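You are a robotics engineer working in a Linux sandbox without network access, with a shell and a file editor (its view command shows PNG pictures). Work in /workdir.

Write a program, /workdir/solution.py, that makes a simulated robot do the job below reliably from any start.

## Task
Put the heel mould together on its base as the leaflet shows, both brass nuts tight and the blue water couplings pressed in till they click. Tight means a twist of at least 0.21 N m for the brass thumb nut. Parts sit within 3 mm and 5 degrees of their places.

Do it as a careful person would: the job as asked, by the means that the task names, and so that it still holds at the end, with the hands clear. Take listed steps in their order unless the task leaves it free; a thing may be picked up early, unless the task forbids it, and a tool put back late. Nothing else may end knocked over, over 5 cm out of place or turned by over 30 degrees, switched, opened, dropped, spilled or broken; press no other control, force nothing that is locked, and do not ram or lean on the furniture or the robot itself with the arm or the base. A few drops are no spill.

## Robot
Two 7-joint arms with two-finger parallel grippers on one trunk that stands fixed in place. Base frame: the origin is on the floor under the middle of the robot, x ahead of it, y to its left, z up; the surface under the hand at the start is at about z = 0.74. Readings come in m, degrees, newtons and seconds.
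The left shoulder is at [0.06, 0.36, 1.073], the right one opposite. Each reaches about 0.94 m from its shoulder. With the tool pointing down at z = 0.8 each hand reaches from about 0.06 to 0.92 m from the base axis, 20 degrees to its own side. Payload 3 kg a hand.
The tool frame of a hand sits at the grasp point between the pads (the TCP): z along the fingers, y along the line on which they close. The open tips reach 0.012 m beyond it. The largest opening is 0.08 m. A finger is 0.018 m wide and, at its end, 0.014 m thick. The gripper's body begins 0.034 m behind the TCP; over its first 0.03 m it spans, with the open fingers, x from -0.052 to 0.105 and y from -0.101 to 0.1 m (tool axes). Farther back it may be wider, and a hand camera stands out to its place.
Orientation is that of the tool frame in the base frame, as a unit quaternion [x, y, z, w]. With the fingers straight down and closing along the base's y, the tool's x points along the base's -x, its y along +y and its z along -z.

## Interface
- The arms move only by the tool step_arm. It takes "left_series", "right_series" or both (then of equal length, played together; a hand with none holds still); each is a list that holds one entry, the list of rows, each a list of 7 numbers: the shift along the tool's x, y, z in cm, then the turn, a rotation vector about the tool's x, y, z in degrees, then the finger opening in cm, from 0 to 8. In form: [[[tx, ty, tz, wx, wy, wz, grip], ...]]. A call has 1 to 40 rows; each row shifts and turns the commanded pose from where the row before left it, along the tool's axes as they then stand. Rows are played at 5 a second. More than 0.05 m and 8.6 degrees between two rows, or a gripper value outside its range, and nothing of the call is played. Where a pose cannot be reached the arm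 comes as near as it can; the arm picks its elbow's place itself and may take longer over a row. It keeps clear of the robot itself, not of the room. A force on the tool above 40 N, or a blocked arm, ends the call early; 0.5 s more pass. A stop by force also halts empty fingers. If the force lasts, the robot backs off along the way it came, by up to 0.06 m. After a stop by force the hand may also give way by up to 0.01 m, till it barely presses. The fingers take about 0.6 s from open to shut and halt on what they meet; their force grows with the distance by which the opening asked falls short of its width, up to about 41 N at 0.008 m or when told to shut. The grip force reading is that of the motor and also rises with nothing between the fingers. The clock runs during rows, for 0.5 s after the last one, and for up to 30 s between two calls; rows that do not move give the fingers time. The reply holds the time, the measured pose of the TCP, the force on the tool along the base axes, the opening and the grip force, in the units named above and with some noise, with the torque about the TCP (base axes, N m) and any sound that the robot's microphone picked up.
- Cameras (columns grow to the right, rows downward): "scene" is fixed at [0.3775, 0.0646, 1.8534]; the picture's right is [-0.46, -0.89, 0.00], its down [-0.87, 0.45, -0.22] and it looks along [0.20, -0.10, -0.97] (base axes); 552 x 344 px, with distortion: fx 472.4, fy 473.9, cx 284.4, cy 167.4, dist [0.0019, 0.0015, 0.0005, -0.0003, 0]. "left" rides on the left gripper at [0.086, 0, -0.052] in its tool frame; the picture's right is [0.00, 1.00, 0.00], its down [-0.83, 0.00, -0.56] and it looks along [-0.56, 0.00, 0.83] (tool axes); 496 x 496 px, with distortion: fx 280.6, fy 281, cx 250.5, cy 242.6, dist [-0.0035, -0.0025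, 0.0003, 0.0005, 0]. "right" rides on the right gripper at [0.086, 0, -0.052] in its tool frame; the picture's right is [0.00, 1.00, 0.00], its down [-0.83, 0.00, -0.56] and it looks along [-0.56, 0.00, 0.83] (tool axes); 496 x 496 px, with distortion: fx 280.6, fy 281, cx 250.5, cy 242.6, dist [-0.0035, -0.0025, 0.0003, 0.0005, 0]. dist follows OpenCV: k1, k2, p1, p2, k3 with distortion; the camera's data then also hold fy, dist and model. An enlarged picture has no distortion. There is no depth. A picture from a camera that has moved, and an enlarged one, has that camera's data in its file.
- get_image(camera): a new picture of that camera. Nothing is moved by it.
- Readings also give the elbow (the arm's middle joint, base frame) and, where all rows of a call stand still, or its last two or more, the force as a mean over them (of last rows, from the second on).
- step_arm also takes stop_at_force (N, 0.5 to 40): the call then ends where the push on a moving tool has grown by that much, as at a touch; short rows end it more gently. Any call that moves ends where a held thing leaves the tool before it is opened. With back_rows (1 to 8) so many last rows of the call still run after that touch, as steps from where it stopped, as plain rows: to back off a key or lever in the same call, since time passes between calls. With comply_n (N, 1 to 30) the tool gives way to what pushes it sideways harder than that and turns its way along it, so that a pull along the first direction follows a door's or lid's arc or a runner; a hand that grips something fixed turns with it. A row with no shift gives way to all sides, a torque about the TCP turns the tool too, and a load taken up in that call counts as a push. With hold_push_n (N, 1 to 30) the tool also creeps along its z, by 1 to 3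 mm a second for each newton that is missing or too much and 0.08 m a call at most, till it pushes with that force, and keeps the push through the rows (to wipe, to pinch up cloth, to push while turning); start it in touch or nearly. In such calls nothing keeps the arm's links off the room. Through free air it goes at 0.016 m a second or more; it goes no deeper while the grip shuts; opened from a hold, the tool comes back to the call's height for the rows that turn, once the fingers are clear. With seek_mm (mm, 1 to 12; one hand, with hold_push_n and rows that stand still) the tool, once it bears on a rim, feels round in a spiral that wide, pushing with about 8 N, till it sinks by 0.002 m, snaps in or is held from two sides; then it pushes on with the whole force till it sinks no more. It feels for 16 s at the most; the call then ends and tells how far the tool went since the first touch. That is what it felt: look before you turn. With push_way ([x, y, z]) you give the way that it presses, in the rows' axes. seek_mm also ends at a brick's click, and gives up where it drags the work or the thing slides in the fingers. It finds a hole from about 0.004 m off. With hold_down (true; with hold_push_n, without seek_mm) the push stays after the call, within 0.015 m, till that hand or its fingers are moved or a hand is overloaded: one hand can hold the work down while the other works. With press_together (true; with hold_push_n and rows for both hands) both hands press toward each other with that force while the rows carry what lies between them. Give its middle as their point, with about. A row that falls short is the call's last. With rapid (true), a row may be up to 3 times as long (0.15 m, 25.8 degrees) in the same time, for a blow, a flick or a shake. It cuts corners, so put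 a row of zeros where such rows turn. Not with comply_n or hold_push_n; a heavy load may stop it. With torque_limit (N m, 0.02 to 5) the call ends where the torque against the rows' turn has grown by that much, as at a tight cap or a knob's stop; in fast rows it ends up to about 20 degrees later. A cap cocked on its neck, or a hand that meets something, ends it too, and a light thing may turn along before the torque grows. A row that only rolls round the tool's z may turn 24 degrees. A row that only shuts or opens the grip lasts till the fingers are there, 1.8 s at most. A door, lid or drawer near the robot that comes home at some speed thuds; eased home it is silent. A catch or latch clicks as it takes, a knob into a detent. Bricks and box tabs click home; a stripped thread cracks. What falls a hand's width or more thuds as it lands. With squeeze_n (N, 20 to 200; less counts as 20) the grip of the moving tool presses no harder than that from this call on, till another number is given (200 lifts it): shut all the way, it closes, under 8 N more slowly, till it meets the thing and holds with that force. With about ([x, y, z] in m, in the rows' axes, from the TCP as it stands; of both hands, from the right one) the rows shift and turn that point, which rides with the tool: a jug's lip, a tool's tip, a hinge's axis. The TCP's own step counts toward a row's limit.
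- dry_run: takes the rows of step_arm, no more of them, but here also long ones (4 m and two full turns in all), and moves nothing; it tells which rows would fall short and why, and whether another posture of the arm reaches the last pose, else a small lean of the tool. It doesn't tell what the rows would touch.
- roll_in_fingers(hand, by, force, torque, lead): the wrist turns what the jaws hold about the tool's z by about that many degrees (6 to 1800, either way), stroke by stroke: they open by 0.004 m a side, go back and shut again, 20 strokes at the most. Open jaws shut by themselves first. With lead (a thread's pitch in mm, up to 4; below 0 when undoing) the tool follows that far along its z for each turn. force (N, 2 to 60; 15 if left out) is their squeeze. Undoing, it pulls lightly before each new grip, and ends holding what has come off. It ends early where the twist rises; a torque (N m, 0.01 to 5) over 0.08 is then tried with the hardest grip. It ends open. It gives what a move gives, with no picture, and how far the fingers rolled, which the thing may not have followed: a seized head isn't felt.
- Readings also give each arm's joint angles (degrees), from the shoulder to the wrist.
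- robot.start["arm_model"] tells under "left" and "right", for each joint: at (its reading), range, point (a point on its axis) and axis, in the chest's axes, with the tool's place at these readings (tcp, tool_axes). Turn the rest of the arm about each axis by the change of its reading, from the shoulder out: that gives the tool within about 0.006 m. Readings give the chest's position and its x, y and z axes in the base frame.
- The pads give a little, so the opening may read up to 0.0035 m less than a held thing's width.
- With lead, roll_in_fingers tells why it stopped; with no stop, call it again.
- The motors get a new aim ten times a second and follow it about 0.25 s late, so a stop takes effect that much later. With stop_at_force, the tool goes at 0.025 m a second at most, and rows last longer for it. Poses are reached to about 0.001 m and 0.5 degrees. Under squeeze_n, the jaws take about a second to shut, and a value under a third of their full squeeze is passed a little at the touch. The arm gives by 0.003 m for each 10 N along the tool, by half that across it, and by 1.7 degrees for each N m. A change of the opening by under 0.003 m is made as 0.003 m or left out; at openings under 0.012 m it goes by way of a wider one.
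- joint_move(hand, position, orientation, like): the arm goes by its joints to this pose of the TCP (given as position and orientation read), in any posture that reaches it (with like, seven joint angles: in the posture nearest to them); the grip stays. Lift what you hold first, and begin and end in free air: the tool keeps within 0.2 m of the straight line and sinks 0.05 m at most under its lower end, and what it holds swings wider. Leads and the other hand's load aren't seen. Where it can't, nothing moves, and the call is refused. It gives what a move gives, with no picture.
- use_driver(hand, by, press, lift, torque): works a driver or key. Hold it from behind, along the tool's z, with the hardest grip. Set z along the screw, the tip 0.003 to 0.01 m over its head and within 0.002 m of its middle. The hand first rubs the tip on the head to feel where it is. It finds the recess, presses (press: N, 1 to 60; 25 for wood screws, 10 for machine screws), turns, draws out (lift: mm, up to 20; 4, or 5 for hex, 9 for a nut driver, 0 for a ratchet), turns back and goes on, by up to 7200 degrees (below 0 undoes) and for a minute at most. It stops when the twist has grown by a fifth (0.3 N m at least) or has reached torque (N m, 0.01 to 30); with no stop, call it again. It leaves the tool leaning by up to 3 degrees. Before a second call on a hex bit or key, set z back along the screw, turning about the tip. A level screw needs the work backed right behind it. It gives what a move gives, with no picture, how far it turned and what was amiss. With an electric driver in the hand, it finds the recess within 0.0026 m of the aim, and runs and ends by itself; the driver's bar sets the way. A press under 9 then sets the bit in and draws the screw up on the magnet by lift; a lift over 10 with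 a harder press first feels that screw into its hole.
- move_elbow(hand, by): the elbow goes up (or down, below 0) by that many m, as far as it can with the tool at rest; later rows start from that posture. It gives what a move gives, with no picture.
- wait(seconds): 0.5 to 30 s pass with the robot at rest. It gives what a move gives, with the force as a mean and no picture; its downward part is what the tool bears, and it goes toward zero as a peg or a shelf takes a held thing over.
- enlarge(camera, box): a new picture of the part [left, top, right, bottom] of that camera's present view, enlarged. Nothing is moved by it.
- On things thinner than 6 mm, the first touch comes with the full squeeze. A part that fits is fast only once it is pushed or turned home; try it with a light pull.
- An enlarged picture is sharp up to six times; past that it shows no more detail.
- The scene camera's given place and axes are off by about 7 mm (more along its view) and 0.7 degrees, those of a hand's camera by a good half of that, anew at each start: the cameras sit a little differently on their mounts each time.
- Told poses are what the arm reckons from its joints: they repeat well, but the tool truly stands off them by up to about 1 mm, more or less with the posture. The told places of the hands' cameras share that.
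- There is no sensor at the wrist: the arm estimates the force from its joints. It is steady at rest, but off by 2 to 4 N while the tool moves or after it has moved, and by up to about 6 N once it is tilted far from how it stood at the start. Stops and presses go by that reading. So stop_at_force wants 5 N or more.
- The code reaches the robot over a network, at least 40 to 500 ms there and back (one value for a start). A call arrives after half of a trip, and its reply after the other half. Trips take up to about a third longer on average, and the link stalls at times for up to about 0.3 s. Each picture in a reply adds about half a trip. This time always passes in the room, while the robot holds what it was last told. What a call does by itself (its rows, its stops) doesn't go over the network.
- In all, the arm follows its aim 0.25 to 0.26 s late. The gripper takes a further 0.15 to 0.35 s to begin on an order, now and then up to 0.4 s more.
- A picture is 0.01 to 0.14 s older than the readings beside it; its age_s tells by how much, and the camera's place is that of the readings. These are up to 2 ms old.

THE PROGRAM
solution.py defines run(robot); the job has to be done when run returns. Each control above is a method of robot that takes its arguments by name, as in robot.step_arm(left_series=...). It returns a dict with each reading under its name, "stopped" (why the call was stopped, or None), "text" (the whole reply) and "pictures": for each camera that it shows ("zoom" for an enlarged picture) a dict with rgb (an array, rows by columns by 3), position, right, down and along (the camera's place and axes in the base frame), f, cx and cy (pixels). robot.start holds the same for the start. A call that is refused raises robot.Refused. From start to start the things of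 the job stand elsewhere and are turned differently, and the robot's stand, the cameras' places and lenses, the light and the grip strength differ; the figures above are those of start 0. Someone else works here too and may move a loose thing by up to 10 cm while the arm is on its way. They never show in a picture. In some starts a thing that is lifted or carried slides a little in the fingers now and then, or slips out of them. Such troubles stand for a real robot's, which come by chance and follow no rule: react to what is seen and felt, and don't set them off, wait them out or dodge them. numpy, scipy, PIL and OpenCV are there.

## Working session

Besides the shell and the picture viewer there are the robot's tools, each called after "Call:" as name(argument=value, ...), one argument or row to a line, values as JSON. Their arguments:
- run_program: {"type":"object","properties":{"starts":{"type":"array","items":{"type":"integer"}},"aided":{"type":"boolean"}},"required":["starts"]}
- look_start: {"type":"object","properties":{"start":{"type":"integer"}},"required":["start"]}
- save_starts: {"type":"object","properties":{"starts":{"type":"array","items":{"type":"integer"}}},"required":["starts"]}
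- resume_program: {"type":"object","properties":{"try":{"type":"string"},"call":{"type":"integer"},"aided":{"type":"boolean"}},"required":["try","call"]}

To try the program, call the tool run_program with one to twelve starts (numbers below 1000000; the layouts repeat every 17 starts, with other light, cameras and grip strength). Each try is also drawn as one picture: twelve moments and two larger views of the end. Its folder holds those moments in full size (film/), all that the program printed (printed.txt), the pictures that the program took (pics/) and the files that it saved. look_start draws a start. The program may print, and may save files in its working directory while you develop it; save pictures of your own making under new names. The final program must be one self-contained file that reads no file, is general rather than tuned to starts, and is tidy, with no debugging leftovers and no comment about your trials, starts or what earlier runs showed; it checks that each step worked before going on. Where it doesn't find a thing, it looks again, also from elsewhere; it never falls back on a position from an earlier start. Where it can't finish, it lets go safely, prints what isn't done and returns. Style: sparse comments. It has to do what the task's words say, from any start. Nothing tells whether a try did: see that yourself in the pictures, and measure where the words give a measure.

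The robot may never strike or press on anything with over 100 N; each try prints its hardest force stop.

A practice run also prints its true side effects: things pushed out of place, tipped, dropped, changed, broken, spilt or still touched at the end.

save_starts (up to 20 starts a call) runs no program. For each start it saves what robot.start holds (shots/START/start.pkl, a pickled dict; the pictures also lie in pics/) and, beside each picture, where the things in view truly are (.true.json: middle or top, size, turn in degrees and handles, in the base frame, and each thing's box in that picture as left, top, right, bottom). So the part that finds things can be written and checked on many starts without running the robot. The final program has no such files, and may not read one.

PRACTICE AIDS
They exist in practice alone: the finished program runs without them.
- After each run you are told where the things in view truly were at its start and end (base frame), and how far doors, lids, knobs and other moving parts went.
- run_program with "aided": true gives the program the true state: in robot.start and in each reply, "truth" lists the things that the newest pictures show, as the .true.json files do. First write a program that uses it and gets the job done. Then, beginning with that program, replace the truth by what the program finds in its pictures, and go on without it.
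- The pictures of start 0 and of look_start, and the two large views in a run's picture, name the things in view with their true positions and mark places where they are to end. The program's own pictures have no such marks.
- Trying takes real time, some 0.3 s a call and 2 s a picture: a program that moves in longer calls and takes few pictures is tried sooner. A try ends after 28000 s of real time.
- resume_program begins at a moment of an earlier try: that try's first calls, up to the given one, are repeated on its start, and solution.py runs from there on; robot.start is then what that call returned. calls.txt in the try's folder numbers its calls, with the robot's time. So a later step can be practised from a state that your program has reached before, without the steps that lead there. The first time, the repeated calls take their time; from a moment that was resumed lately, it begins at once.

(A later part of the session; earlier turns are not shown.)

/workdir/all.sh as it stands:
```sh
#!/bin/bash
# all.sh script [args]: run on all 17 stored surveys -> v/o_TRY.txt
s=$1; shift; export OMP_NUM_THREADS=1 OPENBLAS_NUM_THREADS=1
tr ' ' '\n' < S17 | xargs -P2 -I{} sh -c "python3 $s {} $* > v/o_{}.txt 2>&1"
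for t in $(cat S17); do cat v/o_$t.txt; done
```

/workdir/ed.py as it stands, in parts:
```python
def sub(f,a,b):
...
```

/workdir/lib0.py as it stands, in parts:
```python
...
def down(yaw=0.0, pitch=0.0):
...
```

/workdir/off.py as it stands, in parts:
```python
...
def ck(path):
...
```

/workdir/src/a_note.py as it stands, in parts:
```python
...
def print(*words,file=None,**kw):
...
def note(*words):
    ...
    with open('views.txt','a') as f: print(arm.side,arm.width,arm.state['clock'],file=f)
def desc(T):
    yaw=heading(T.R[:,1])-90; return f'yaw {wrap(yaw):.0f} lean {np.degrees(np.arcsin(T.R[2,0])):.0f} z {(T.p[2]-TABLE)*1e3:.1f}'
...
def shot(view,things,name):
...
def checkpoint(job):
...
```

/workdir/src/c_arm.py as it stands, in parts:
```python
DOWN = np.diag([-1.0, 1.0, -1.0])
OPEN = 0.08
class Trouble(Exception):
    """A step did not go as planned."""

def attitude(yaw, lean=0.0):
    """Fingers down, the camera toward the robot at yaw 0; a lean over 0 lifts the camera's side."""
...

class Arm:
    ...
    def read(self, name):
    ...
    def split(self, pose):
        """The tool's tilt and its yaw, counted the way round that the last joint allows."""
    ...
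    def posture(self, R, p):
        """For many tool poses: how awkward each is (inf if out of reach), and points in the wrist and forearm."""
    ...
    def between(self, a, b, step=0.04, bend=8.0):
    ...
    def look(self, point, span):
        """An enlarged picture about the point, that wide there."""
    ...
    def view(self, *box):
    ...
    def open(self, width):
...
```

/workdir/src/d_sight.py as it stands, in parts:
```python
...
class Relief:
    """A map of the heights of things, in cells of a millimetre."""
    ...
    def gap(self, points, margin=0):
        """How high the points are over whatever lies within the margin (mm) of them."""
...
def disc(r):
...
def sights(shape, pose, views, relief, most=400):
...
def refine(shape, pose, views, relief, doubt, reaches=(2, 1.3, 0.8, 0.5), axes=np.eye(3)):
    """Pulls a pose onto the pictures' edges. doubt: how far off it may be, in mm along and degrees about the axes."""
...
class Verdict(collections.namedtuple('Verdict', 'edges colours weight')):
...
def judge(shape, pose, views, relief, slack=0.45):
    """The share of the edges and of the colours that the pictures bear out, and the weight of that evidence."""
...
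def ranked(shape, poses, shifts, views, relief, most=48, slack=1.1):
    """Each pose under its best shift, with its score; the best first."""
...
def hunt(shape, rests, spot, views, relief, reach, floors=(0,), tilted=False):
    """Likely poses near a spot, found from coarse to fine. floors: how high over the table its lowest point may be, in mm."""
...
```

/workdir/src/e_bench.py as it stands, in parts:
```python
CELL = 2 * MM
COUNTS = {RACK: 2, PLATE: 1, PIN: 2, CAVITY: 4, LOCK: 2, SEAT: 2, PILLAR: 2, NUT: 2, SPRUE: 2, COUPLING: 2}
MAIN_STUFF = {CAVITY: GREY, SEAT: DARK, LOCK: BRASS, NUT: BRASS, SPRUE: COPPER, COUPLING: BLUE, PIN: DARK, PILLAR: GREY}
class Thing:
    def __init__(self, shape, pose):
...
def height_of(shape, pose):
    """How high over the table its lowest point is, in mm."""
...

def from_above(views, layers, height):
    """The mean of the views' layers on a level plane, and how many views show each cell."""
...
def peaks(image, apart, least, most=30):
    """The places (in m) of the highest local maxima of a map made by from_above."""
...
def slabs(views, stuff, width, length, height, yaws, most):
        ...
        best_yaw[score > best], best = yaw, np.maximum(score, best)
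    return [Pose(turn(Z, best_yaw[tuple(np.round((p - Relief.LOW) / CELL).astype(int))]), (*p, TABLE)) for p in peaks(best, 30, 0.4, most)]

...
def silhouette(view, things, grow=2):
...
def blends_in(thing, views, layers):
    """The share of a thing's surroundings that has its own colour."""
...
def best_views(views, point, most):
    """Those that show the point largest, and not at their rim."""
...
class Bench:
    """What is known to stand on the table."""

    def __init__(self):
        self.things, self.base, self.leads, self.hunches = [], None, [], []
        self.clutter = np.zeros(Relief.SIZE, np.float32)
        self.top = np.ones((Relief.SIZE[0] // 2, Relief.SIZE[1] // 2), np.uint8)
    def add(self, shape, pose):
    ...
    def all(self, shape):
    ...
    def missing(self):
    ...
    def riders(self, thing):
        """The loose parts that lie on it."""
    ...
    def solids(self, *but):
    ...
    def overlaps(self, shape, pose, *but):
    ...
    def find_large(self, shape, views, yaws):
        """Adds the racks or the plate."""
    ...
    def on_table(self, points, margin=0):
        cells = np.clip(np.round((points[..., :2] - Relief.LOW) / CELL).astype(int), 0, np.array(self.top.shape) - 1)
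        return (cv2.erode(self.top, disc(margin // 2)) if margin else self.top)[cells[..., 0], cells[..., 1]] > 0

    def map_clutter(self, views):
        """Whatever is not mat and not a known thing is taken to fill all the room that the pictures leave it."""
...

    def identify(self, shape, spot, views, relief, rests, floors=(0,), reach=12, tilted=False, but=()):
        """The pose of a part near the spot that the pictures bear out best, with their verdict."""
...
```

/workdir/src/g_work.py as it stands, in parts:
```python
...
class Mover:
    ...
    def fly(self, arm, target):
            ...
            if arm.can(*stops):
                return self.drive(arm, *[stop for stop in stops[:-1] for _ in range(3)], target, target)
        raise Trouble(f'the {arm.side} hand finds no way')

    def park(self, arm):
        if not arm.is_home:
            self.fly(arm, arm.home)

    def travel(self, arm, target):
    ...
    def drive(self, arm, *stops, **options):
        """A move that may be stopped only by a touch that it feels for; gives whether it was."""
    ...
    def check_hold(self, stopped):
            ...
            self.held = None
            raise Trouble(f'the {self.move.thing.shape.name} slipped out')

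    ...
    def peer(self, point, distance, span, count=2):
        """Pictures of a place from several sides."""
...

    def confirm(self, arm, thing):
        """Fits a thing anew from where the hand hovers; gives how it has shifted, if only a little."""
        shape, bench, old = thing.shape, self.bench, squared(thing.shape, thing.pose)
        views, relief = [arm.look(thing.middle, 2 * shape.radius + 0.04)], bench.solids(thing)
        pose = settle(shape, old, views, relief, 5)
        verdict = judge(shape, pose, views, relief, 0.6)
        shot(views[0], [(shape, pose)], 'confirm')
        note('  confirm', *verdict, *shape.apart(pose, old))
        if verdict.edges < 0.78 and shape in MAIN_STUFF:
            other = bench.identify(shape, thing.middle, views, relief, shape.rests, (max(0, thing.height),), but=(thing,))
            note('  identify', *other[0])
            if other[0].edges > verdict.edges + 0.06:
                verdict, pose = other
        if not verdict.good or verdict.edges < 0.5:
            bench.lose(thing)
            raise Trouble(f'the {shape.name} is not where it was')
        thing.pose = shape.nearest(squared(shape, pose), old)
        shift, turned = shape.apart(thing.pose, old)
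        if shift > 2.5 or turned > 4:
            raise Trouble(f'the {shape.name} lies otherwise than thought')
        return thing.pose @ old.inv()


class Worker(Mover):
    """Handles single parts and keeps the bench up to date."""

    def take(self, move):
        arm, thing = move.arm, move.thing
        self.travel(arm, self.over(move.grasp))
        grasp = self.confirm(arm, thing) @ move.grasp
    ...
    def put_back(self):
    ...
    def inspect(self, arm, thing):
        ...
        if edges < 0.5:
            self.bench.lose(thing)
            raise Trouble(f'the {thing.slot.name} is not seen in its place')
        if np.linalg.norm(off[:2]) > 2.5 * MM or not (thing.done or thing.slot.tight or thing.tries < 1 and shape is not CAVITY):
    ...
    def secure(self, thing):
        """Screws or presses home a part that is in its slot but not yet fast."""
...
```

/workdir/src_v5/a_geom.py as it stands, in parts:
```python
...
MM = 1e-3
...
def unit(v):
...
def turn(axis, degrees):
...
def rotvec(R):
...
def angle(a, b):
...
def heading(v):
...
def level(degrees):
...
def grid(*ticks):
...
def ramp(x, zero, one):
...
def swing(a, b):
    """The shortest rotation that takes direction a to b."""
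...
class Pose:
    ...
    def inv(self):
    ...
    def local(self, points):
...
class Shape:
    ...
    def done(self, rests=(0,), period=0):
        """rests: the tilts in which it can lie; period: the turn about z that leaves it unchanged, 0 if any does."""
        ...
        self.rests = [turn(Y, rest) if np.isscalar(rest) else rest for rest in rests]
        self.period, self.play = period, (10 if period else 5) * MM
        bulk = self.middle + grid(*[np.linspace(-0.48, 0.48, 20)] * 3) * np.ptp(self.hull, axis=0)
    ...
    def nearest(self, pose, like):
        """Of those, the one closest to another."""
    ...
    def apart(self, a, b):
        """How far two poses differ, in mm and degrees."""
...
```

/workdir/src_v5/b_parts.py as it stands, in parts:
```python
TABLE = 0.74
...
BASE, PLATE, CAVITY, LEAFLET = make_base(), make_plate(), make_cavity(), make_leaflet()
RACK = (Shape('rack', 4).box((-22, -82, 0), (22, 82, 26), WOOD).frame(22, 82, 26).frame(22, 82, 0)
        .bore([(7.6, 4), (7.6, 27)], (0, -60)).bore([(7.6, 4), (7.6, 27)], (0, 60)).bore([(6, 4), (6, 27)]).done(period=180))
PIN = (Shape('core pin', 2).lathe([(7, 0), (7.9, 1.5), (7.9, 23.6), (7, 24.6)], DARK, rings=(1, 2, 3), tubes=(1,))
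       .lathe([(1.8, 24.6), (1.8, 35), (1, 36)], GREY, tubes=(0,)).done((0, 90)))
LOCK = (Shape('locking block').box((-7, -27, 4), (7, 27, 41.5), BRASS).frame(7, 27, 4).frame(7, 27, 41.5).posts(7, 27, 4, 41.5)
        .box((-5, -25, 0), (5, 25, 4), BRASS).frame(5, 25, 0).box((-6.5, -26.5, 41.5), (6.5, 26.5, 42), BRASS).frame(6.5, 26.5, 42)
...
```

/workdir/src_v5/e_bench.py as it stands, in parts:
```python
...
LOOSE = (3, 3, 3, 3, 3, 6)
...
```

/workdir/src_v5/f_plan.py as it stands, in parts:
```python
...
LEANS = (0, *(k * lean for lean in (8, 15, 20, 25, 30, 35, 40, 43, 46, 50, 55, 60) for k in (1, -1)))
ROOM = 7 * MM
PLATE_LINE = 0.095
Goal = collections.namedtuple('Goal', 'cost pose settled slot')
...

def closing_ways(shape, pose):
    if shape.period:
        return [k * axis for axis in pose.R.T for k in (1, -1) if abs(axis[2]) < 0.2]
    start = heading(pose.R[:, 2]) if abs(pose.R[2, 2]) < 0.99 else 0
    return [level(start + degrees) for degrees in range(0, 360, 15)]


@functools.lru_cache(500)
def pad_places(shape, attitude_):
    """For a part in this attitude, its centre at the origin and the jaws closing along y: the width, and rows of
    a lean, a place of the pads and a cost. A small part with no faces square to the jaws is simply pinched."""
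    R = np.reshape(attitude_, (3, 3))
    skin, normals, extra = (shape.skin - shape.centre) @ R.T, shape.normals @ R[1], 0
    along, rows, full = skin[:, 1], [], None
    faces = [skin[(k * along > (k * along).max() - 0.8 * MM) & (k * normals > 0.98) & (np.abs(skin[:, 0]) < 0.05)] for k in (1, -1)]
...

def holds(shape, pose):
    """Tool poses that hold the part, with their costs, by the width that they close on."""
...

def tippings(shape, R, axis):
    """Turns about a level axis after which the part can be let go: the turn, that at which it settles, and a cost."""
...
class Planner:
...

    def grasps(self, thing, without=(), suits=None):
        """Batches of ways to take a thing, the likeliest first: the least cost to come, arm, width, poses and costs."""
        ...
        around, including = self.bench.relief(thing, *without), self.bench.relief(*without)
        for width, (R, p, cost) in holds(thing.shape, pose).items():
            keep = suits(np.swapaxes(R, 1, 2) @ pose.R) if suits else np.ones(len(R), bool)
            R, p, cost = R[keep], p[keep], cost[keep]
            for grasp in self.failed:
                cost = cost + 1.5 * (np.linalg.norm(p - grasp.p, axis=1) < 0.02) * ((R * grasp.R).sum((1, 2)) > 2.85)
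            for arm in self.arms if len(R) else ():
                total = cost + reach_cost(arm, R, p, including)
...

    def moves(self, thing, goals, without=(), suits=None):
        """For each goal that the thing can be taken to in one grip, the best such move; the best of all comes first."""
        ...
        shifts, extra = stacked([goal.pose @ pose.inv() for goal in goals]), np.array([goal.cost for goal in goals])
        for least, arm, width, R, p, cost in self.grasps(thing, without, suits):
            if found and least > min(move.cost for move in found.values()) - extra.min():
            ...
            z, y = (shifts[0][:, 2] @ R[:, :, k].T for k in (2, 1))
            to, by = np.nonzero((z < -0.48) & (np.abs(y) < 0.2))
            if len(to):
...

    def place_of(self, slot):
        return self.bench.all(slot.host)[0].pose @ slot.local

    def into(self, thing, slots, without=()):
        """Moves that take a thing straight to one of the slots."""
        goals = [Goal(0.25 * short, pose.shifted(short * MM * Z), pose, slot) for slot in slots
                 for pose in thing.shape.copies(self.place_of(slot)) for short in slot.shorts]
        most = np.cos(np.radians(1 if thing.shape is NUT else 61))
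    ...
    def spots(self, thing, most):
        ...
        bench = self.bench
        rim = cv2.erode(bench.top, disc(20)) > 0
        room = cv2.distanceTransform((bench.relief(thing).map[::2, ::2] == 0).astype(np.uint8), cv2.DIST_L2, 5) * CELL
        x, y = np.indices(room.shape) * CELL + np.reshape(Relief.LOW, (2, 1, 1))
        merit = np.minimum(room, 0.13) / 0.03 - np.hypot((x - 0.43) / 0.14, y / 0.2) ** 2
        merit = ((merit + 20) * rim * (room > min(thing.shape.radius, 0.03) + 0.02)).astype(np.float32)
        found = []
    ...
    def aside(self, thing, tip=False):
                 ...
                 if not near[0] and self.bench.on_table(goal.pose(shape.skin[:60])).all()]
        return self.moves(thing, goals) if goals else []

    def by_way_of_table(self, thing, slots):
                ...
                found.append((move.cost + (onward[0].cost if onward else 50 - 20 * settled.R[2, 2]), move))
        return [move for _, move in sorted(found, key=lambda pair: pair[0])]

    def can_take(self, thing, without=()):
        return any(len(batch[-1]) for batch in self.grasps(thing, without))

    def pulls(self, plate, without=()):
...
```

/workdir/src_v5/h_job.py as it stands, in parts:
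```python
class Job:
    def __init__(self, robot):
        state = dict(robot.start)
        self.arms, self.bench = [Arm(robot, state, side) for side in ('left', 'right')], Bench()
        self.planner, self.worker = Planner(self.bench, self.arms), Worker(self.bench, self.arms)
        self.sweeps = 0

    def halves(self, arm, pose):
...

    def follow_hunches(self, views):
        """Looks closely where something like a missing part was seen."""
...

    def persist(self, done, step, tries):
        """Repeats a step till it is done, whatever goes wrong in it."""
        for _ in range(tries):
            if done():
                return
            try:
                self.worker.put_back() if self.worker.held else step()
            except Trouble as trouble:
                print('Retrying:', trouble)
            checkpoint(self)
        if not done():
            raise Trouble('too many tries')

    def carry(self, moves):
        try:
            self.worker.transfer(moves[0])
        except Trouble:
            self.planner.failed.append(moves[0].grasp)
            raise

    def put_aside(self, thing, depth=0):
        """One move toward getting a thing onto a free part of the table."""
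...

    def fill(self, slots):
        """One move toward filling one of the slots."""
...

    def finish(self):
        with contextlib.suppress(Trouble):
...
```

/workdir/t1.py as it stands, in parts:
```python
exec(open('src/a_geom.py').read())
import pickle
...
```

```bash
cd /workdir; cat > /tmp/e.py <<'E'
from ed import *
# ---- bench
sub('e_bench.py','''    def __init__(self):
        self.things, self.base, self.leads, self.hunches = [], None, [], []
''','''    def __init__(self, arms):
        self.arms, self.things, self.base = arms, [], None
        self.leads, self.hunches, self.mirages = [], [], []
''')
between('e_bench.py','    def identify(',None,'''    def plausible(self, shape, pose, but=()):
        middle = pose(shape.middle)
        return (self.on_table(middle, 8) and height_of(shape, pose) > -2 and not self.overlaps(shape, pose, *but)
                and min(np.linalg.norm(middle - arm.shoulder) for arm in self.arms) < 0.97
                and sum(other is shape and np.linalg.norm(middle - place) < 0.015 for other, place in self.mirages) < 2)

    def identify(self, shape, spot, views, relief, rests, floors=(0,), reach=12, tilted=False, but=()):
        """The pose of a part near the spot that the pictures bear out best, with their verdict."""
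        views, fits = best_views(views, np.r_[spot[:2], TABLE + 0.015 + np.mean(floors) * MM], 4), []
        for pose in hunt(shape, rests, spot, views[:3], relief, reach * max(1, shape.radius / 0.025), floors, tilted) if views else ():
            raised = tilted or height_of(shape, pose) > 2
            pose = refine(shape, pose, views, relief, LOOSE if raised else FLAT)
            if self.plausible(shape, pose, but):
                verdict, odd = judge(shape, pose, views, relief, 0.6), abs(pose.R[2, 2] - shape.rests[0][2, 2]) > 0.1
                fits.append((verdict._replace(weight=verdict.weight - 0.5 * (int(odd) + raised + tilted)), pose))
        return best_fit(fits)

    def examine(self, shape, spot, views, relief, depth, reach=12):
        """The best fit near a spot. Depth 0 tries the usual way of lying first, 1 all flat ways, 2 tilted ones too."""
        fits = [self.identify(shape, spot, views, relief, shape.rests if depth else shape.rests[:1], reach=reach)]
        if not depth and fits[0][0].weight > 0:
            fits.append(self.identify(shape, fits[0][1](shape.middle), views, relief, shape.rests[1:], reach=8))
        under = -relief.gap(np.r_[spot[:2], TABLE] + square(reach + (depth == 2) * shape.radius / MM / 2, 4)) / MM
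        low, high = max(0, min(under.min(), under.max() - 30)), min(under.max(), 100)
        if high > 3 and (depth or fits[0][0].weight > 0):
            floors = np.arange(high, max(low, high - 33, 2), -3)
            fits.append(self.identify(shape, spot, views, relief, shape.rests, np.union1d(floors, np.round(under[under < 100])), reach))
        if depth == 2 and high > 3 and best_fit(fits)[0].edges < 0.7:
            floors = np.arange(max(0, low - 14), high + 4, 4)
            fits.append(self.identify(shape, spot, views, relief, shape.tilts, floors, reach, True))
        return best_fit(fits)

    def review(self, views):
        """Forgets the things that the views show to be gone."""
        for thing in [thing for thing in self.things if thing.shape not in (BASE, LEAFLET)]:
            seen, relief = best_views(views, thing.middle, 3), self.solids(thing)
            shown = sum(len(s.points) for s in sights(thing.shape, thing.pose, seen, relief))
            if shown > max(40, 0.25 * len(seen) * len(thing.shape.points)):
                verdict = judge(thing.shape, refine(thing.shape, thing.pose, seen, relief, FLAT), seen, relief, 0.7)
                note('  review', thing.shape.name, *verdict) if verdict.edges < 0.5 else 0
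                if verdict.edges < 0.33:
                    note('gone', thing.shape.name, thing.middle.round(3), *verdict)
                    self.lose(thing)

    def place_of(self, slot):
        return self.all(slot.host)[0].pose @ slot.local

    def find_in_socket(self, shape, place, views, least):
        """Adds a part that stands in a hole, even askew or not all the way down."""
        views, relief, pivot = best_views(views, place(shape.middle), 4), self.solids(), place.p + 0.01 * Z
        poses = [place] + [place.turned(turn(level(way), lean), pivot) for lean in (4, 8, 12) for way in range(0, 360, 240 // lean)]
        fits = []
        for rough in [place] + [pose for _, pose in ranked(shape, poses, square(1.5, 1.5, range(0, 16, 2)), views, relief)[:3]]:
            pose = refine(shape, rough, views, relief, (1, 1, 2, 1.5, 1.5, 1))
            verdict = judge(shape, pose, views, relief, 0.7)
            if self.plausible(shape, pose, self.all(RACK)):
                fits.append((verdict._replace(weight=verdict.weight - 0.5 * (rough is not place)), pose))
        verdict, pose = best_fit(fits)
        note('  socket', shape.name, place.p.round(3), pose and angle(pose.R[:, 2], Z), *verdict)
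        if verdict.edges > least and verdict.weight > 2.2:
            return self.add(shape, pose)

    def find(self, views):
        """Adds missing things that the views show: on the mat first, then on top of other things."""
        for shape, step in ((RACK, 5), (PLATE, 2.5)):
            if shape in self.missing() and views:
                self.find_large(shape, views, np.arange(0, 180, step))
        for rack, end in itertools.product(self.all(RACK), (-1, 1)):
            place = rack.pose @ Pose(p=(0, end * 0.06, 0.004))
            if PILLAR in self.missing() and not self.overlaps(PILLAR, place, rack):
                self.find_in_socket(PILLAR, place, views, 0.45)
        for depth, shape in itertools.product((0, 1), MAIN_STUFF):
            if shape in self.missing() and views:
                self.find_kind(shape, views, depth)

    def find_kind(self, shape, views, depth, spots=None):
        """Fits a kind of part at the spots, or else where its colour shows; what comes close is kept as a hunch."""
        stuff, relief = MAIN_STUFF[shape], self.solids()
        hiding = [t for t in self.things if not depth or t.shape is LEAFLET or (t.shape.stuff == stuff).mean() > 0.5]
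        masks = [silhouette(view, hiding) for view in views]
        layers = [(view.stuff[stuff] * ~mask, (view.hand > 1) & ~mask) for view, mask in zip(views, masks)]
        tall, size = np.ptp(shape.hull[:, 2]) / MM, min(shape.radius, 0.03) / CELL
        heights = range(8, 130, 12) if depth else (12,) if shape is PILLAR else (0.9 * tall, 0.5 * tall)
        maps = (from_above(views, layers, height)[0] for height in heights)
        blobs = np.max([cv2.GaussianBlur(t, (0, 0), size / 3) - cv2.GaussianBlur(t, (0, 0), size * 1.2) * 1.5 for t in maps], 0)
        if spots is None:
            spots = peaks(blobs * self.top, max(5, int(size / 2)), 0.12, 3 + 3 * (COUNTS[shape] - len(self.all(shape))))
        fits = [(*self.examine(shape, spot, views, relief, depth, 12 + 4 * depth), spot) for spot in spots]
        for verdict, pose, spot in sorted(fits, key=lambda fit: -fit[0].weight):
            blend = 0.3 if pose is None else blends_in(Thing(shape, pose), views, layers)
            good = verdict.good and verdict.weight > (3.5, 2.2, 3)[depth] and (blend < 0.35 or verdict.edges > 0.7)
            if pose is not None: note('found' if good else '  no', shape.name, pose(shape.middle).round(4), int(angle(pose.R[:, 2], Z)), *verdict, blend, depth)
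            if good and shape in self.missing() and not self.overlaps(shape, pose):
                self.add(shape, pose)
            elif depth < 2 and (pose is None or not self.overlaps(shape, pose)):
                point = pose(shape.middle) if verdict.weight > 0.8 else np.r_[spot, TABLE + 0.012 - relief.gap(np.r_[spot, TABLE])]
                self.hunches.append((max(verdict.weight, 0) + 3 * blobs[cell_of(spot)] - 3 * blend, shape, point))
''')
sub('e_bench.py','''def from_above(''','''def best_fit(fits):
    return max(fits, key=lambda fit: fit[0].weight, default=(Verdict(0, 0, -9), None))


def cell_of(points):
    """Rows and columns in the maps made by from_above."""
    cells = np.clip(np.round((points[..., :2] - Relief.LOW) / CELL).astype(int), 0, np.array(Relief.SIZE) // 2 - 1)
    return cells[..., 0], cells[..., 1]


def from_above(''')
sub('e_bench.py',"best_yaw[tuple(np.round((p - Relief.LOW) / CELL).astype(int))]","best_yaw[cell_of(p)]")
between('e_bench.py',"        cells = np.clip(np.round((points[..., :2] - Relief.LOW) / CELL).astype(int), 0, np.array(self.top.shape) - 1)","    def map_clutter","""        return (cv2.erode(self.top, disc(margin // 2)) if margin else self.top)[cell_of(points)] > 0

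""")
sub('a_geom.py','''        self.period, self.play =''','''        self.tilts = ([turn(axis, degrees) @ rest for rest in self.rests for axis in (X, Y) for degrees in (-36, -22, -10, 10, 22, 36)]
                      if period else [turn(Y, degrees) for degrees in np.arange(10, 175, np.degrees(8 * MM / self.radius))])
        self.period, self.play =''')
sub('f_plan.py','''    def place_of(self, slot):
        return self.bench.all(slot.host)[0].pose @ slot.local

''','')
sub('f_plan.py','self.place_of(slot)','self.bench.place_of(slot)')
sub('h_job.py','''        self.arms, self.bench = [Arm(robot, state, side) for side in ('left', 'right')], Bench()
''','''        self.arms = [Arm(robot, state, side) for side in ('left', 'right')]
        self.bench = Bench(self.arms)
''')
# ---- arm
sub('c_arm.py',"""ramp(bend, 30, 12) + ramp(roll, -35, -8) + ramp(near, 0.42, 0.3) + \\
            2 * ramp(-p[:, 1] * np.sign(self.shoulder[1]), 0, 0.3)
        cost[(span > 0.716) | (bend < 12) | (bend > 150) | (roll > -8) | (near < 0.3)] = np.inf""",
"""ramp(span, 0.36, 0.27) + ramp(bend, 30, 12) + 1.5 * ramp(roll, -40, -12) + \\
            ramp(near, 0.42, 0.3) + 2 * ramp(-p[:, 1] * np.sign(self.shoulder[1]), 0, 0.3)
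        cost[(span > 0.716) | (span < 0.27) | (bend < 12) | (bend > 150) | (roll > -12) | (near < 0.3)] = np.inf
        self.dbg = span, bend, roll""")
sub('c_arm.py','''def attitude(yaw''','''class Mishap(Trouble):
    """A part slipped or was moved, through no fault of the plan."""


def attitude(yaw''')
# ---- planner
between('f_plan.py','def closing_ways(','@functools.lru_cache','''def closing_ways(shape, pose):
    """Directions, level or nearly, in which the jaws might close on the part."""
    axis = pose.R[:, 2]
    if shape.period:
        ways = [*pose.R.T, *-pose.R.T]
    elif abs(axis[2]) > 0.99:
        ways = [level(degrees) for degrees in range(0, 360, 15)]
    else:
        ways = [turn(axis, degrees) @ unit(np.cross(axis, Z)) for degrees in range(0, 360, 15)]
        ways += [level(heading(axis) + degrees) for degrees in range(0, 360, 15) if degrees % 180 != 90 and shape.radius < 0.022]
    return [way for way in ways if abs(way[2]) < 0.35]


''')
between('f_plan.py','def holds(','def tippings(','''def holds(shape, pose, skews=(0,)):
    """Tool poses that hold the part, with their costs, by the width that they close on.
    A skew tips the jaws out of square with the part, which gains reach but does only for moving it about."""
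    found = collections.defaultdict(list)
    for way, skew in itertools.product(closing_ways(shape, pose), skews):
        across = unit(np.cross(way, Z))
        frame = Pose(np.c_[across, way, np.cross(across, way)], pose(shape.centre))
        R = frame.R.T @ pose.R
        width, rows = pad_places(shape, tuple(np.round(R if shape.period else swing(Z, R[:, 2]), 3).ravel() + 0.0))
        if len(rows):
            R = frame.R @ turn(X, skew) @ Rotation.from_rotvec(np.outer(np.radians(rows[:, 0]), Y)).as_matrix() @ DOWN
            width = np.ptp(pose(shape.skin) @ R[0, :, 1])
            if width + ROOM < OPEN:
                found[round(width / 0.002) * 0.002].append((R, frame(rows[:, 1:4]) - R @ PAD, rows[:, 4] + abs(skew) / 6 + 3 * abs(way[2])))
    return {width: [np.concatenate(column) for column in zip(*groups)] for width, groups in found.items()}


''')
sub('f_plan.py','def grasps(self, thing, without=(), suits=None):','def grasps(self, thing, without=(), suits=None, skews=(0,)):')
sub('f_plan.py','holds(thing.shape, pose).items()','holds(thing.shape, pose, skews).items()')
sub('f_plan.py','''            for grasp in self.failed:
                cost = cost + 1.5 * (np.linalg.norm(p - grasp.p, axis=1) < 0.02) * ((R * grasp.R).sum((1, 2)) > 2.85)
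''','''            for grasp, penalty in self.failed:
                cost = cost + penalty * (np.linalg.norm(p - grasp.p, axis=1) < 0.02) * ramp((R * grasp.R).sum((1, 2)), 2.8, 2.98)
''')
sub('f_plan.py','def moves(self, thing, goals, without=(), suits=None):','def moves(self, thing, goals, without=(), suits=None, skews=(0,)):')
sub('f_plan.py','self.grasps(thing, without, suits):','self.grasps(thing, without, suits, skews):')
sub('f_plan.py','(np.abs(y) < 0.2))','(np.abs(y) < 0.36))')
sub('f_plan.py','''        rim = cv2.erode(bench.top, disc(20)) > 0
        room = cv2.distanceTransform((bench.relief(thing).map[::2, ::2] == 0).astype(np.uint8), cv2.DIST_L2, 5) * CELL
''','''        rim = cv2.distanceTransform(bench.top, cv2.DIST_L2, 5) * CELL
        room = cv2.distanceTransform((bench.relief(thing).map[::2, ::2] == 0).astype(np.uint8), cv2.DIST_L2, 5) * CELL
''')
sub('f_plan.py','''np.hypot((x - 0.43) / 0.14, y / 0.2) ** 2
        merit = ((merit + 20) * rim * (room''','''np.hypot((x - 0.45) / 0.14, y / 0.2) ** 2 - 3 * ramp(rim, 0.12, 0.04)
        merit = ((merit + 20) * (rim > 0.04) * (room''')
sub('f_plan.py','''        return self.moves(thing, goals) if goals else []
''','''        moves = self.moves(thing, goals) if goals else []
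        if goals and not tip and shape in (CAVITY, LOCK) and (not moves or moves[0].cost > 8):
            moves = self.moves(thing, goals, skews=SKEWS)
        return moves
''')
sub('f_plan.py',"ROOM = 7 * MM\n","SKEWS = (0, -18, -10, 10, 18)\nROOM = 7 * MM\n")
sub('f_plan.py','''        return [move for _, move in sorted(found, key=lambda pair: pair[0])]
''','''        return [move._replace(cost=cost) for cost, move in sorted(found, key=lambda pair: pair[0])]
''')
sub('f_plan.py','''        return any(len(batch[-1]) for batch in self.grasps(thing, without))
''','''        return any(len(batch[-1]) for batch in self.grasps(thing, without, skews=SKEWS if thing.shape in (CAVITY, LOCK) else (0,)))
''')
# ---- worker
sub('g_work.py','''                return self.drive(arm, *[stop for stop in stops[:-1] for _ in range(3)], target, target)
''','''                self.drive(arm, *[stop for stop in stops[:-1] for _ in range(3)], target, target)
                note_arm(arm)
                if np.linalg.norm(arm.pose.p - target.p) < 0.01 and np.linalg.norm(rotvec(arm.pose.R @ target.R.T)) < 0.07:
                    return
                break
''')
sub('g_work.py',"raise Trouble(f'the {self.move.thing.shape.name} slipped out')","raise Mishap(f'the {self.move.thing.shape.name} slipped out')")
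between('g_work.py','    def confirm(','class Worker','''    def confirm(self, arm, thing):
        """Fits a thing anew from where the hand hovers; gives how it has shifted, if only a little."""
        shape, bench, old, hover = thing.shape, self.bench, squared(thing.shape, thing.pose), arm.aim
        span, relief = 2 * shape.radius + 0.04, bench.solids(thing)
        views = [arm.look(thing.middle, span)]
        if shape is not PLATE and views[0].find(old(shape.skin[:100]))[2].mean() < 0.7:
            views = self.peer(thing.middle, 0.17, span)
            self.travel(arm, hover)
        flat = thing.height < 1.5 and old is not thing.pose or abs(thing.height) < 0.7
        pose = settle(shape, old, views, relief, 5, doubt=FLAT if flat else (2, 2, 1, 1, 1, 4))
        verdict = judge(shape, pose, views, relief, 0.6)
        shot(views[0], [(shape, pose)], 'confirm')
        note('  confirm', *verdict, *shape.apart(pose, old))
        if shape is not PLATE and (verdict.edges < 0.78 or old.R[2, 2] < 0.9):
            other = bench.identify(shape, thing.middle, views, relief, shape.rests, (max(0, thing.height),), but=(thing,))
            note('  identify', *other[0])
            if other[0].edges > verdict.edges + 0.05:
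                verdict, pose = other
        if not verdict.good or verdict.edges < 0.5:
            bench.lose(thing)
            raise Mishap(f'the {shape.name} is not where it was')
        thing.pose = shape.nearest(squared(shape, pose), old)
        shift, turned = shape.apart(thing.pose, old)
        if shift > 2.5 or turned > 4:
            raise Mishap(f'the {shape.name} lies otherwise than thought')
        return thing.pose @ old.inv()


''')
sub('g_work.py',"        flat = thing.height < 1.5 and old is not thing.pose or abs(thing.height) < 0.7\n","        flat = thing.height < 1.5 and any(abs(old.R[2] @ rest[2]) > 0.999 for rest in shape.rests) or shape is PLATE\n")
sub('a_note.py',"def desc(T)","""def note_arm(arm):
    arm.posture(*stacked([arm.pose]))
    with open('arm.txt','a') as f: builtins.print(arm.side,*arm.pose.p.round(3),*rotvec(arm.pose.R).round(3),*np.round(np.ravel(arm.dbg),3),*arm.read('joint angles'),*arm.read('elbow'),file=f)
def desc(T)""")
# ---- job
between('h_job.py','    def follow_hunches(','    def persist(','''    def follow_hunches(self, views, lead=None):
        """Looks closely where something like a missing part was seen, the nearer to a lead the sooner."""
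        bench = self.bench
        for _ in range(4):
            hunches = [(merit - (0 if lead is None else np.linalg.norm(point - lead) / 0.1), shape, point)
                       for merit, shape, point in bench.hunches
                       if shape in bench.missing() and all(np.linalg.norm((point - old)[:2]) > 0.02 for old in self.followed)]
            if hunches:
                merit, shape, point = max(hunches, key=lambda hunch: hunch[0])
                note('hunch', shape.name, point.round(3), merit)
                self.followed.append(point)
                close = self.worker.peer(point, 0.17, 2 * shape.radius + 0.07, 3)
                views = views + close
                bench.find(close)
                if shape in bench.missing() and close:
                    bench.find_kind(shape, close, 2, [point[:2]])
        return views

    def take_stock(self, views, lead=None):
        self.bench.review(views)
        self.bench.find(views)
        self.follow_hunches(views, lead)

    def search_base(self, shape, lead):
        """Close looks at the mould, where a part may have fallen into its slot or hardly shows by its colour."""
        bench, base = self.bench, self.bench.base.pose
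        for y in sorted((-0.1, 0, 0.1), key=lambda y: np.linalg.norm(base((0, y, 0)) - lead)):
            views = self.worker.peer(base((0, y, 0.05)), 0.22, 0.19, 3)
            bench.review(views)
            for slot in self.empty(self.step()):
                if slot.shape in bench.missing() and abs(slot.local.p[1] - y) < 0.06:
                    bench.find_in_socket(slot.shape, bench.place_of(slot), views, 0.55)
            bench.find(views)
            if shape in bench.missing() and shape in (PIN, SEAT, PILLAR) and views:
                bench.find_kind(shape, views, 2, base(grid((-0.036, 0, 0.036), y + np.array((-0.034, 0, 0.034)), [0]))[:, :2])
            if shape not in bench.missing():
                return

    def search(self, shape):
        """Looks for a missing part: first where it was last seen, then all over the table."""
        bench, base = self.bench, self.bench.base.pose
        lead = np.r_[bench.leads[-1][:2], TABLE + 0.02] if bench.leads else base.p
        bench.hunches, self.followed, fresh, bench.leads = [], [], bool(bench.leads), []
        near = (np.abs(base.local(lead)[:2]) < (0.1, 0.2)).all()
        if fresh:
            views = self.worker.peer(lead, 0.27, 0.32)
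            bench.review(views)
            bench.find(views)
        if near and fresh:
            self.search_base(shape, lead)
        if shape in bench.missing():
            self.sweeps = 1 if fresh else self.sweeps + 1
            self.take_stock(self.sweep(base) if self.sweeps % 2 else self.comb(base), lead)
        if shape in bench.missing() and not (near and fresh) and self.sweeps == 1:
            self.search_base(shape, lead)
        if shape in bench.missing() and self.sweeps > 3:
            raise Halt(f'the {shape.name} is not to be found')

''')
sub('h_job.py',"        self.sweeps = 0\n","        self.sweeps, self.followed = 0, []\n")
between('h_job.py','    def persist(','    def put_aside(','''    def persist(self, done, step, tries):
        """Repeats a step till it is done, whatever goes wrong in it."""
        for _ in range(tries):
            if done():
                return
            try:
                self.worker.put_back() if self.worker.held else step()
            except Trouble as trouble:
                print('Retrying:', trouble)
            checkpoint(self)
        if not done():
            raise Halt('too many tries')

    def carry(self, moves):
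        try:
            self.worker.transfer(moves[0])
        except Trouble as trouble:
            self.planner.failed.append((moves[0].grasp, 0.5 if isinstance(trouble, Mishap) else 3))
            raise

''')
sub('c_arm.py','''def attitude(yaw''','''class Halt(Exception):
    """The job cannot go on."""


def attitude(yaw''')
sub('h_job.py',"""        self.bench.lose(thing)
        raise Trouble(f'no grip""","""        self.bench.mirages.append((thing.shape, thing.middle))
        self.bench.lose(thing)
        raise Trouble(f'no grip""")
between('h_job.py','    def fill(','    def finish(','''    def step(self):
        """The first step of the leaflet that is not done."""
        return next((step for step in STEPS if self.empty(step)), [])

    def fill(self):
        """One move toward doing that step."""
        bench, slots = self.bench, self.empty(self.step())
        shape = slots[0].shape
        for thing in bench.things:
            if thing.slot in slots:
                return self.worker.secure(thing)
        loose = [thing for thing in bench.loose() if thing.shape is shape]
        if not loose or bench.leads and bench.missing():
            return self.search(shape if shape in bench.missing() else bench.missing()[0])
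        for thing, slot in itertools.product(loose, slots):
            shift, turned = shape.apart(thing.pose, bench.place_of(slot))
            if shift < 2.5 and turned < 4:
                thing.pose, thing.slot = shape.nearest(bench.place_of(slot), thing.pose), slot
                return self.worker.secure(thing)
        free = [thing for thing in loose if not bench.riders(thing)]
        moves = sorted((move for thing in free for move in self.planner.into(thing, slots)[:1]), key=lambda move: move.cost)
        strays = [thing for thing in bench.riders(bench.base) if not moves or thing is not moves[0].thing]
        if strays:
            return self.put_aside(strays[0])
        for thing in free:
            if not moves or moves[0].cost > 7:
                moves = sorted(moves + self.planner.by_way_of_table(thing, slots)[:1], key=lambda move: move.cost)
        if moves:
            return self.carry(moves)
        self.make_room(free[0]) if free else self.put_aside(bench.riders(loose[0])[0])

    def assemble(self):
        if not any(thing.slot for thing in self.bench.things):
            self.persist(self.plate_is_near, self.fetch_plate, 25)
        self.persist(lambda: not self.step(), self.fill, 120)

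''')
sub('h_job.py',"    except Trouble as trouble:\n        print('Giving up:', trouble)","    except (Trouble, Halt) as trouble:\n        print('Giving up:', trouble)")
E
python3 /tmp/e.py; sed -i 's/except Trouble as trouble/except (Trouble, Halt) as trouble/' res.sh
cat > sim.py <<'E'
exec(open('off.py').read())
def mock(job,quiet=False):
    W=job.bench; K=job.worker; lost=[]; T=[time.time()]; _lose=W.lose; job.n=0; job.log=[]
    def lose(t): lost.append(t); _lose(t)
    W.lose=lose
    def dt(): a=time.time()-T[0]; T[0]=time.time(); return f'{a:.0f}s'
    def transfer(m):
        t,g=m.thing,m.goal; job.n+=1
        line=f"{t.shape.name} {t.middle.round(3)[:2]} {int(angle(t.pose.R[:,2],Z))} > {g.slot.name[-8:] if g.slot else (g.pose.p.round(2)[:2].tolist(),int(angle(g.settled.R[:,2],Z)))} {m.arm.side[0]} {m.cost:.1f} {desc(m.grasp)} sk{np.degrees(m.grasp.R[2,1]):.0f} > {desc(g.pose@squared(t.shape,t.pose).inv()@m.grasp)} {dt()}"
        job.log.append(line)
        if not quiet and (g.slot is None and t.shape is not PLATE and m.cost>4 or m.cost>5): print(line)
        t.pose,t.slot,t.done=g.settled,g.slot,g.slot is not None
        if job.n>40: raise Halt('loop')
    def pull(pl,u):
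        B=W.base.pose; job.n+=1
        q=B.inv()@PLATE.nearest(pl.pose,B); al=B.local(u.start.p)[1]-q.p[1]
        if abs(al)<u.opening/2-.005: q=Pose(np.eye(3),(0.095,q.p[1],0))
        else:
            dd=np.linalg.norm(u.start.p-u.end.p)-.005; lever=.143+abs(al)-u.opening/2-.007
            q=q.turned(turn(Z,np.sign(al)*np.degrees(dd/lever)),q((0,-np.sign(al)*.143,0)))
        pl.pose=B@q
    def search(shape): raise Halt('SEARCH '+shape.name+str([t.middle.round(3) for t in lost]))
    K.transfer,K.pull,job.search=transfer,pull,search
    globals()['checkpoint']=lambda j:None
    return job
if __name__=='__main__':
    job=mock(ck(sys.argv[1]+'/ck_0.0.pkl')); t=time.time(); print('--- L',int(sys.argv[1].split('start')[1])%17)
    try: job.assemble(); print('OK',job.n,f'{time.time()-t:.0f}s plate',[l[12:60] for l in job.log if l.startswith('cover')][0])
    except Halt as t: print('FAIL',t)
E
(python3 t4.py 025_start40 sprue & python3 t4.py 024_start66 coupling; wait); ./all.sh sim.py | cut -c1-190
```

```text
15 024_start66 40 44s 291MB missing [] unmatched [] weak [] hunches []
found water coupling [0.4949 0.2889 0.7484] 89 0.61 0.91 5.81 0.0 0
found water coupling [ 0.405  -0.225   0.7771] 178 0.7 0.87 5.13 0.0 1
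  no water coupling [ 0.4072 -0.2338  0.7656] 90 0.27 0.4 -3.87 0.06 1
6 025_start40 40 46s 293MB missing [] unmatched [] weak [('thumb nut', [0.46, 0.058, 0.749], np.float64(3.2))] hunches []
found sprue bush [0.8011 0.2391 0.7635] 4 0.72 0.9 7.05 0.0 0
found sprue bush [ 0.6006 -0.0666  0.7563] 0 0.71 0.78 5.98 0.0 0
  no sprue bush [ 0.7756 -0.4188  0.7567] 0 0.21 0.61 -2.61 0.1 0
  no sprue bush [ 0.8444 -0.4549  0.7567] 0 0.23 0.57 -2.68 0.08 0
  no sprue bush [ 0.8422 -0.524   0.7567] 0 0.21 0.52 -3.48 0.05 0
  no sprue bush [ 0.8422 -0.524   0.7567] 0 0.21 0.52 -3.48 0.05 0
--- L 0
water coupling [ 0.734 -0.309] 90 > ([0.44, 0.02], 90) r 5.5 yaw 95 lean 0 z 17.9 sk0 > yaw 20 lean 0 z 17.9 2s
water coupling [0.508 0.162] 90 > ([0.44, -0.02], 90) l 4.9 yaw -37 lean 8 z 17.7 sk0 > yaw -22 lean 8 z 17.9 2s
OK 27 25s plate [0.73  0.012] 0 > ([0.32, -0.24], 0) l 4.4 yaw -
--- L 1
cavity block [ 0.904 -0.254] 0 > ([0.47, -0.01], 0) r 4.8 yaw 6 lean -20 z 26.0 sk-0 > yaw 126 lean -20 z 25.9 1s
OK 26 21s plate [0.78  0.101] 0 > ([0.4, -0.26], 0) l 5.0 yaw -9
--- L 2
cover plate [0.849 0.082] 0 > ([0.44, 0.29], 0) l 7.3 yaw 103 lean 30 z 16.8 sk-0 > yaw -107 lean 30 z 16.4 1s
water coupling [0.575 0.226] 90 > t -64 mm l 5.1 yaw -140 lean 30 z 16.3 sk0 > yaw -60 lean -60 z 118.5 0s
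OK 22 14s plate [0.849 0.082] 0 > ([0.44, 0.29], 0) l 7.3 yaw 10
--- L 3
cover plate [0.78  0.007] 0 > ([0.42, -0.39], 0) r 6.7 yaw 90 lean -25 z 16.5 sk0 > yaw 45 lean -25 z 16.5 2s
water coupling [ 0.764 -0.203] 89 > ([0.5, -0.01], 89) r 4.5 yaw 98 lean 0 z 18.1 sk0 > yaw 23 lean 0 z 17.9 2s
OK 25 17s plate [0.78  0.007] 0 > ([0.42, -0.39], 0) r 6.7 yaw 9
--- L 4
cover plate [0.78  0.101] 0 > ([0.39, 0.26], 0) l 6.0 yaw -90 lean 0 z 13.8 sk0 > yaw 45 lean 0 z 13.8 1s
locking block [ 0.578 -0.281] 0 > t -69 mm r 5.5 yaw 62 lean 25 z 48.1 sk-0 > yaw 90 lean 25 z 68.4 0s
water coupling [ 0.398 -0.238] 89 > t +64 mm l 5.5 yaw 179 lean 35 z 16.3 sk0 > yaw -60 lean -55 z 116.7 0s
OK 24 17s plate [0.78  0.101] 0 > ([0.39, 0.26], 0) l 6.0 yaw -9
--- L 5
cover plate [ 0.73  -0.115] 0 > ([0.36, 0.15], 0) r 5.4 yaw 90 lean 0 z 16.8 sk0 > yaw -165 lean 0 z 16.8 1s
water coupling [ 0.776 -0.489] 89 > ([0.44, 0.02], 89) r 5.3 yaw 37 lean 15 z 17.7 sk0 > yaw 22 lean 15 z 17.8 2s
OK 23 18s plate [ 0.73  -0.115] 0 > ([0.36, 0.15], 0) r 5.4 yaw 
--- L 6
cover plate [ 0.801 -0.054] 0 > ([0.4, -0.12], 0) r 7.6 yaw 89 lean -8 z 19.9 sk-0 > yaw 134 lean -8 z 19.8 1s
water coupling [ 0.625 -0.121] 89 > ([0.44, -0.01], 89) r 11.7 yaw -172 lean 50 z 15.8 sk0 > yaw -7 lean 50 z 16.2 2s
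OK 21 14s plate [ 0.801 -0.054] 0 > ([0.4, -0.12], 0) r 7.6 yaw 
--- L 7
cover plate [ 0.743 -0.174] 0 > ([0.29, -0.12], 0) r 8.0 yaw -101 lean 25 z 18.1 sk0 > yaw 94 lean 25 z 18.0 1s
cavity block [ 0.906 -0.437] 0 > ([0.48, -0.05], 0) r 5.7 yaw 74 lean 0 z 48.5 sk-18 > yaw -1 lean 0 z 48.4 2s
locking block [0.893 0.144] 0 > ([0.48, -0.05], 0) l 10.5 yaw -86 lean -14 z 48.4 sk18 > yaw 4 lean -14 z 48.4 4s
water coupling [0.765 0.096] 89 > ([0.43, 0.0], 89) l 4.4 yaw -15 lean 0 z 18.2 sk0 > yaw -0 lean 0 z 18.4 2s
water coupling [ 0.66  -0.406] 89 > ([0.43, 0.0], 89) r 7.3 yaw -16 lean 0 z 18.3 sk0 > yaw -1 lean -0 z 18.4 2s
OK 28 32s plate [ 0.743 -0.174] 0 > ([0.29, -0.12], 0) r 8.0 yaw
--- L 8
cover plate [ 0.73  -0.066] 0 > ([0.51, -0.24], 0) r 6.5 yaw 90 lean 0 z 16.8 sk0 > yaw 75 lean 0 z 16.8 1s
water coupling [ 0.678 -0.39 ] 89 > ([0.45, -0.02], 89) r 5.1 yaw 54 lean 15 z 17.7 sk0 > yaw -6 lean 15 z 17.8 2s
OK 25 23s plate [ 0.73  -0.066] 0 > ([0.51, -0.24], 0) r 6.5 yaw
--- L 9
cavity block [ 0.916 -0.326] 0 > t -47 mm r 6.2 yaw -141 lean 40 z 57.0 sk-0 > yaw 90 lean 40 z 76.8 0s
water coupling [ 0.8   -0.109] 90 > ([0.45, 0.02], 90) r 8.3 yaw 33 lean -25 z 17.5 sk0 > yaw 168 lean -25 z 17.6 1s
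OK 24 19s plate [ 0.73  -0.043] 0 > ([0.34, 0.2], 0) r 3.6 yaw 9
--- L 10
cover plate [ 0.73 -0.02] 0 > ([0.46, -0.33], 0) r 6.2 yaw 90 lean 8 z 15.3 sk0 > yaw 45 lean 8 z 15.3 2s
water coupling [0.863 0.22 ] 89 > t +64 mm l 5.0 yaw 107 lean 35 z 16.2 sk0 > yaw -60 lean -55 z 116.7 0s
OK 23 15s plate [ 0.73 -0.02] 0 > ([0.46, -0.33], 0) r 6.2 yaw 9
--- L 11
water coupling [0.693 0.098] 89 > ([0.38, 0.01], 89) l 7.2 yaw -166 lean -8 z 16.4 sk0 > yaw 149 lean -8 z 15.9 1s
cover plate [ 0.73  -0.049] 0 > ([0.35, 0.2], 0) r 5.5 yaw 90 lean 0 z 15.3 sk0 > yaw 45 lean 0 z 15.3 1s
cavity block [ 0.715 -0.243] 0 > t -47 mm r 5.2 yaw 171 lean 15 z 42.5 sk0 > yaw 90 lean 15 z 62.4 0s
water coupling [ 0.666 -0.412] 89 > ([0.47, -0.01], 89) r 5.5 yaw 76 lean 25 z 16.6 sk0 > yaw -29 lean 25 z 16.6 1s
OK 24 19s plate [ 0.73  -0.049] 0 > ([0.35, 0.2], 0) r 5.5 yaw 9
--- L 12
locking block [ 0.885 -0.34 ] 0 > ([0.37, 0.05], 0) r 6.3 yaw 72 lean 0 z 41.0 sk-10 > yaw -3 lean 0 z 41.1 3s
water coupling [ 0.524 -0.409] 89 > ([0.44, 0.02], 89) r 5.7 yaw 99 lean 30 z 18.7 sk0 > yaw 24 lean 30 z 19.0 2s
water coupling [ 0.803 -0.042] 90 > ([0.46, 0.01], 90) r 6.3 yaw 21 lean -20 z 17.6 sk0 > yaw 141 lean -20 z 17.7 1s
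OK 25 21s plate [ 0.73  -0.045] 0 > ([0.36, 0.2], 0) r 2.5 yaw 9
--- L 13
cover plate [0.739 0.106] 0 > ([0.3, 0.01], 0) l 8.4 yaw 96 lean 8 z 19.8 sk-0 > yaw -84 lean 8 z 19.8 0s
sprue bush [ 0.522 -0.065] 179 > ([0.45, -0.02], 90) r 9.4 yaw 150 lean 43 z 16.7 sk0 > yaw 105 lean -33 z 16.6 10s
sprue bush [0.45 0.  ] 90 > t -32 mm l 5.4 yaw 105 lean 30 z 16.3 sk-0 > yaw -60 lean -60 z 112.4 0s
water coupling [ 0.834 -0.268] 89 > ([0.43, 0.0], 89) r 5.4 yaw 57 lean 0 z 18.3 sk-0 > yaw -3 lean 0 z 18.4 2s
OK 23 31s plate [0.739 0.106] 0 > ([0.3, 0.01], 0) l 8.4 yaw 96 
--- L 14
locking block [0.838 0.359] 0 > t -69 mm l 6.9 yaw 167 lean -8 z 44.0 sk-0 > yaw -90 lean -8 z 64.1 0s
water coupling [0.58 0.33] 90 > t -64 mm l 5.5 yaw -108 lean 30 z 16.2 sk-0 > yaw -60 lean -60 z 116.5 0s
OK 23 15s plate [0.73  0.105] 0 > ([0.35, -0.3], 0) l 4.4 yaw -9
--- L 15
locking block [ 0.895 -0.328] 0 > t -69 mm r 5.6 yaw 56 lean -20 z 37.8 sk0 > yaw 90 lean -20 z 58.0 0s
water coupling [ 0.472 -0.036] 180 > ([0.45, -0.02], 90) r 7.7 yaw 150 lean -20 z 20.6 sk0 > yaw -75 lean 50 z 16.2 24s
OK 25 44s plate [ 0.73  -0.045] 0 > ([0.35, 0.18], 0) r 4.6 yaw 
--- L 16
water coupling [0.745 0.104] 89 > ([0.4, -0.2], 89) l 6.5 yaw -174 lean 0 z 17.6 sk0 > yaw -9 lean 0 z 17.4 1s
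locking block [ 0.651 -0.288] 0 > ([0.55, -0.07], 0) r 4.8 yaw 62 lean 35 z 39.3 sk0 > yaw 2 lean 35 z 39.1 2s
water coupling [ 0.629 -0.146] 89 > ([0.43, 0.0], 89) r 4.6 yaw 29 lean 0 z 18.6 sk0 > yaw -1 lean 0 z 18.4 2s
OK 24 19s plate [0.78  0.065] 0 > ([0.34, 0.09], 0) l 4.9 yaw 90
```

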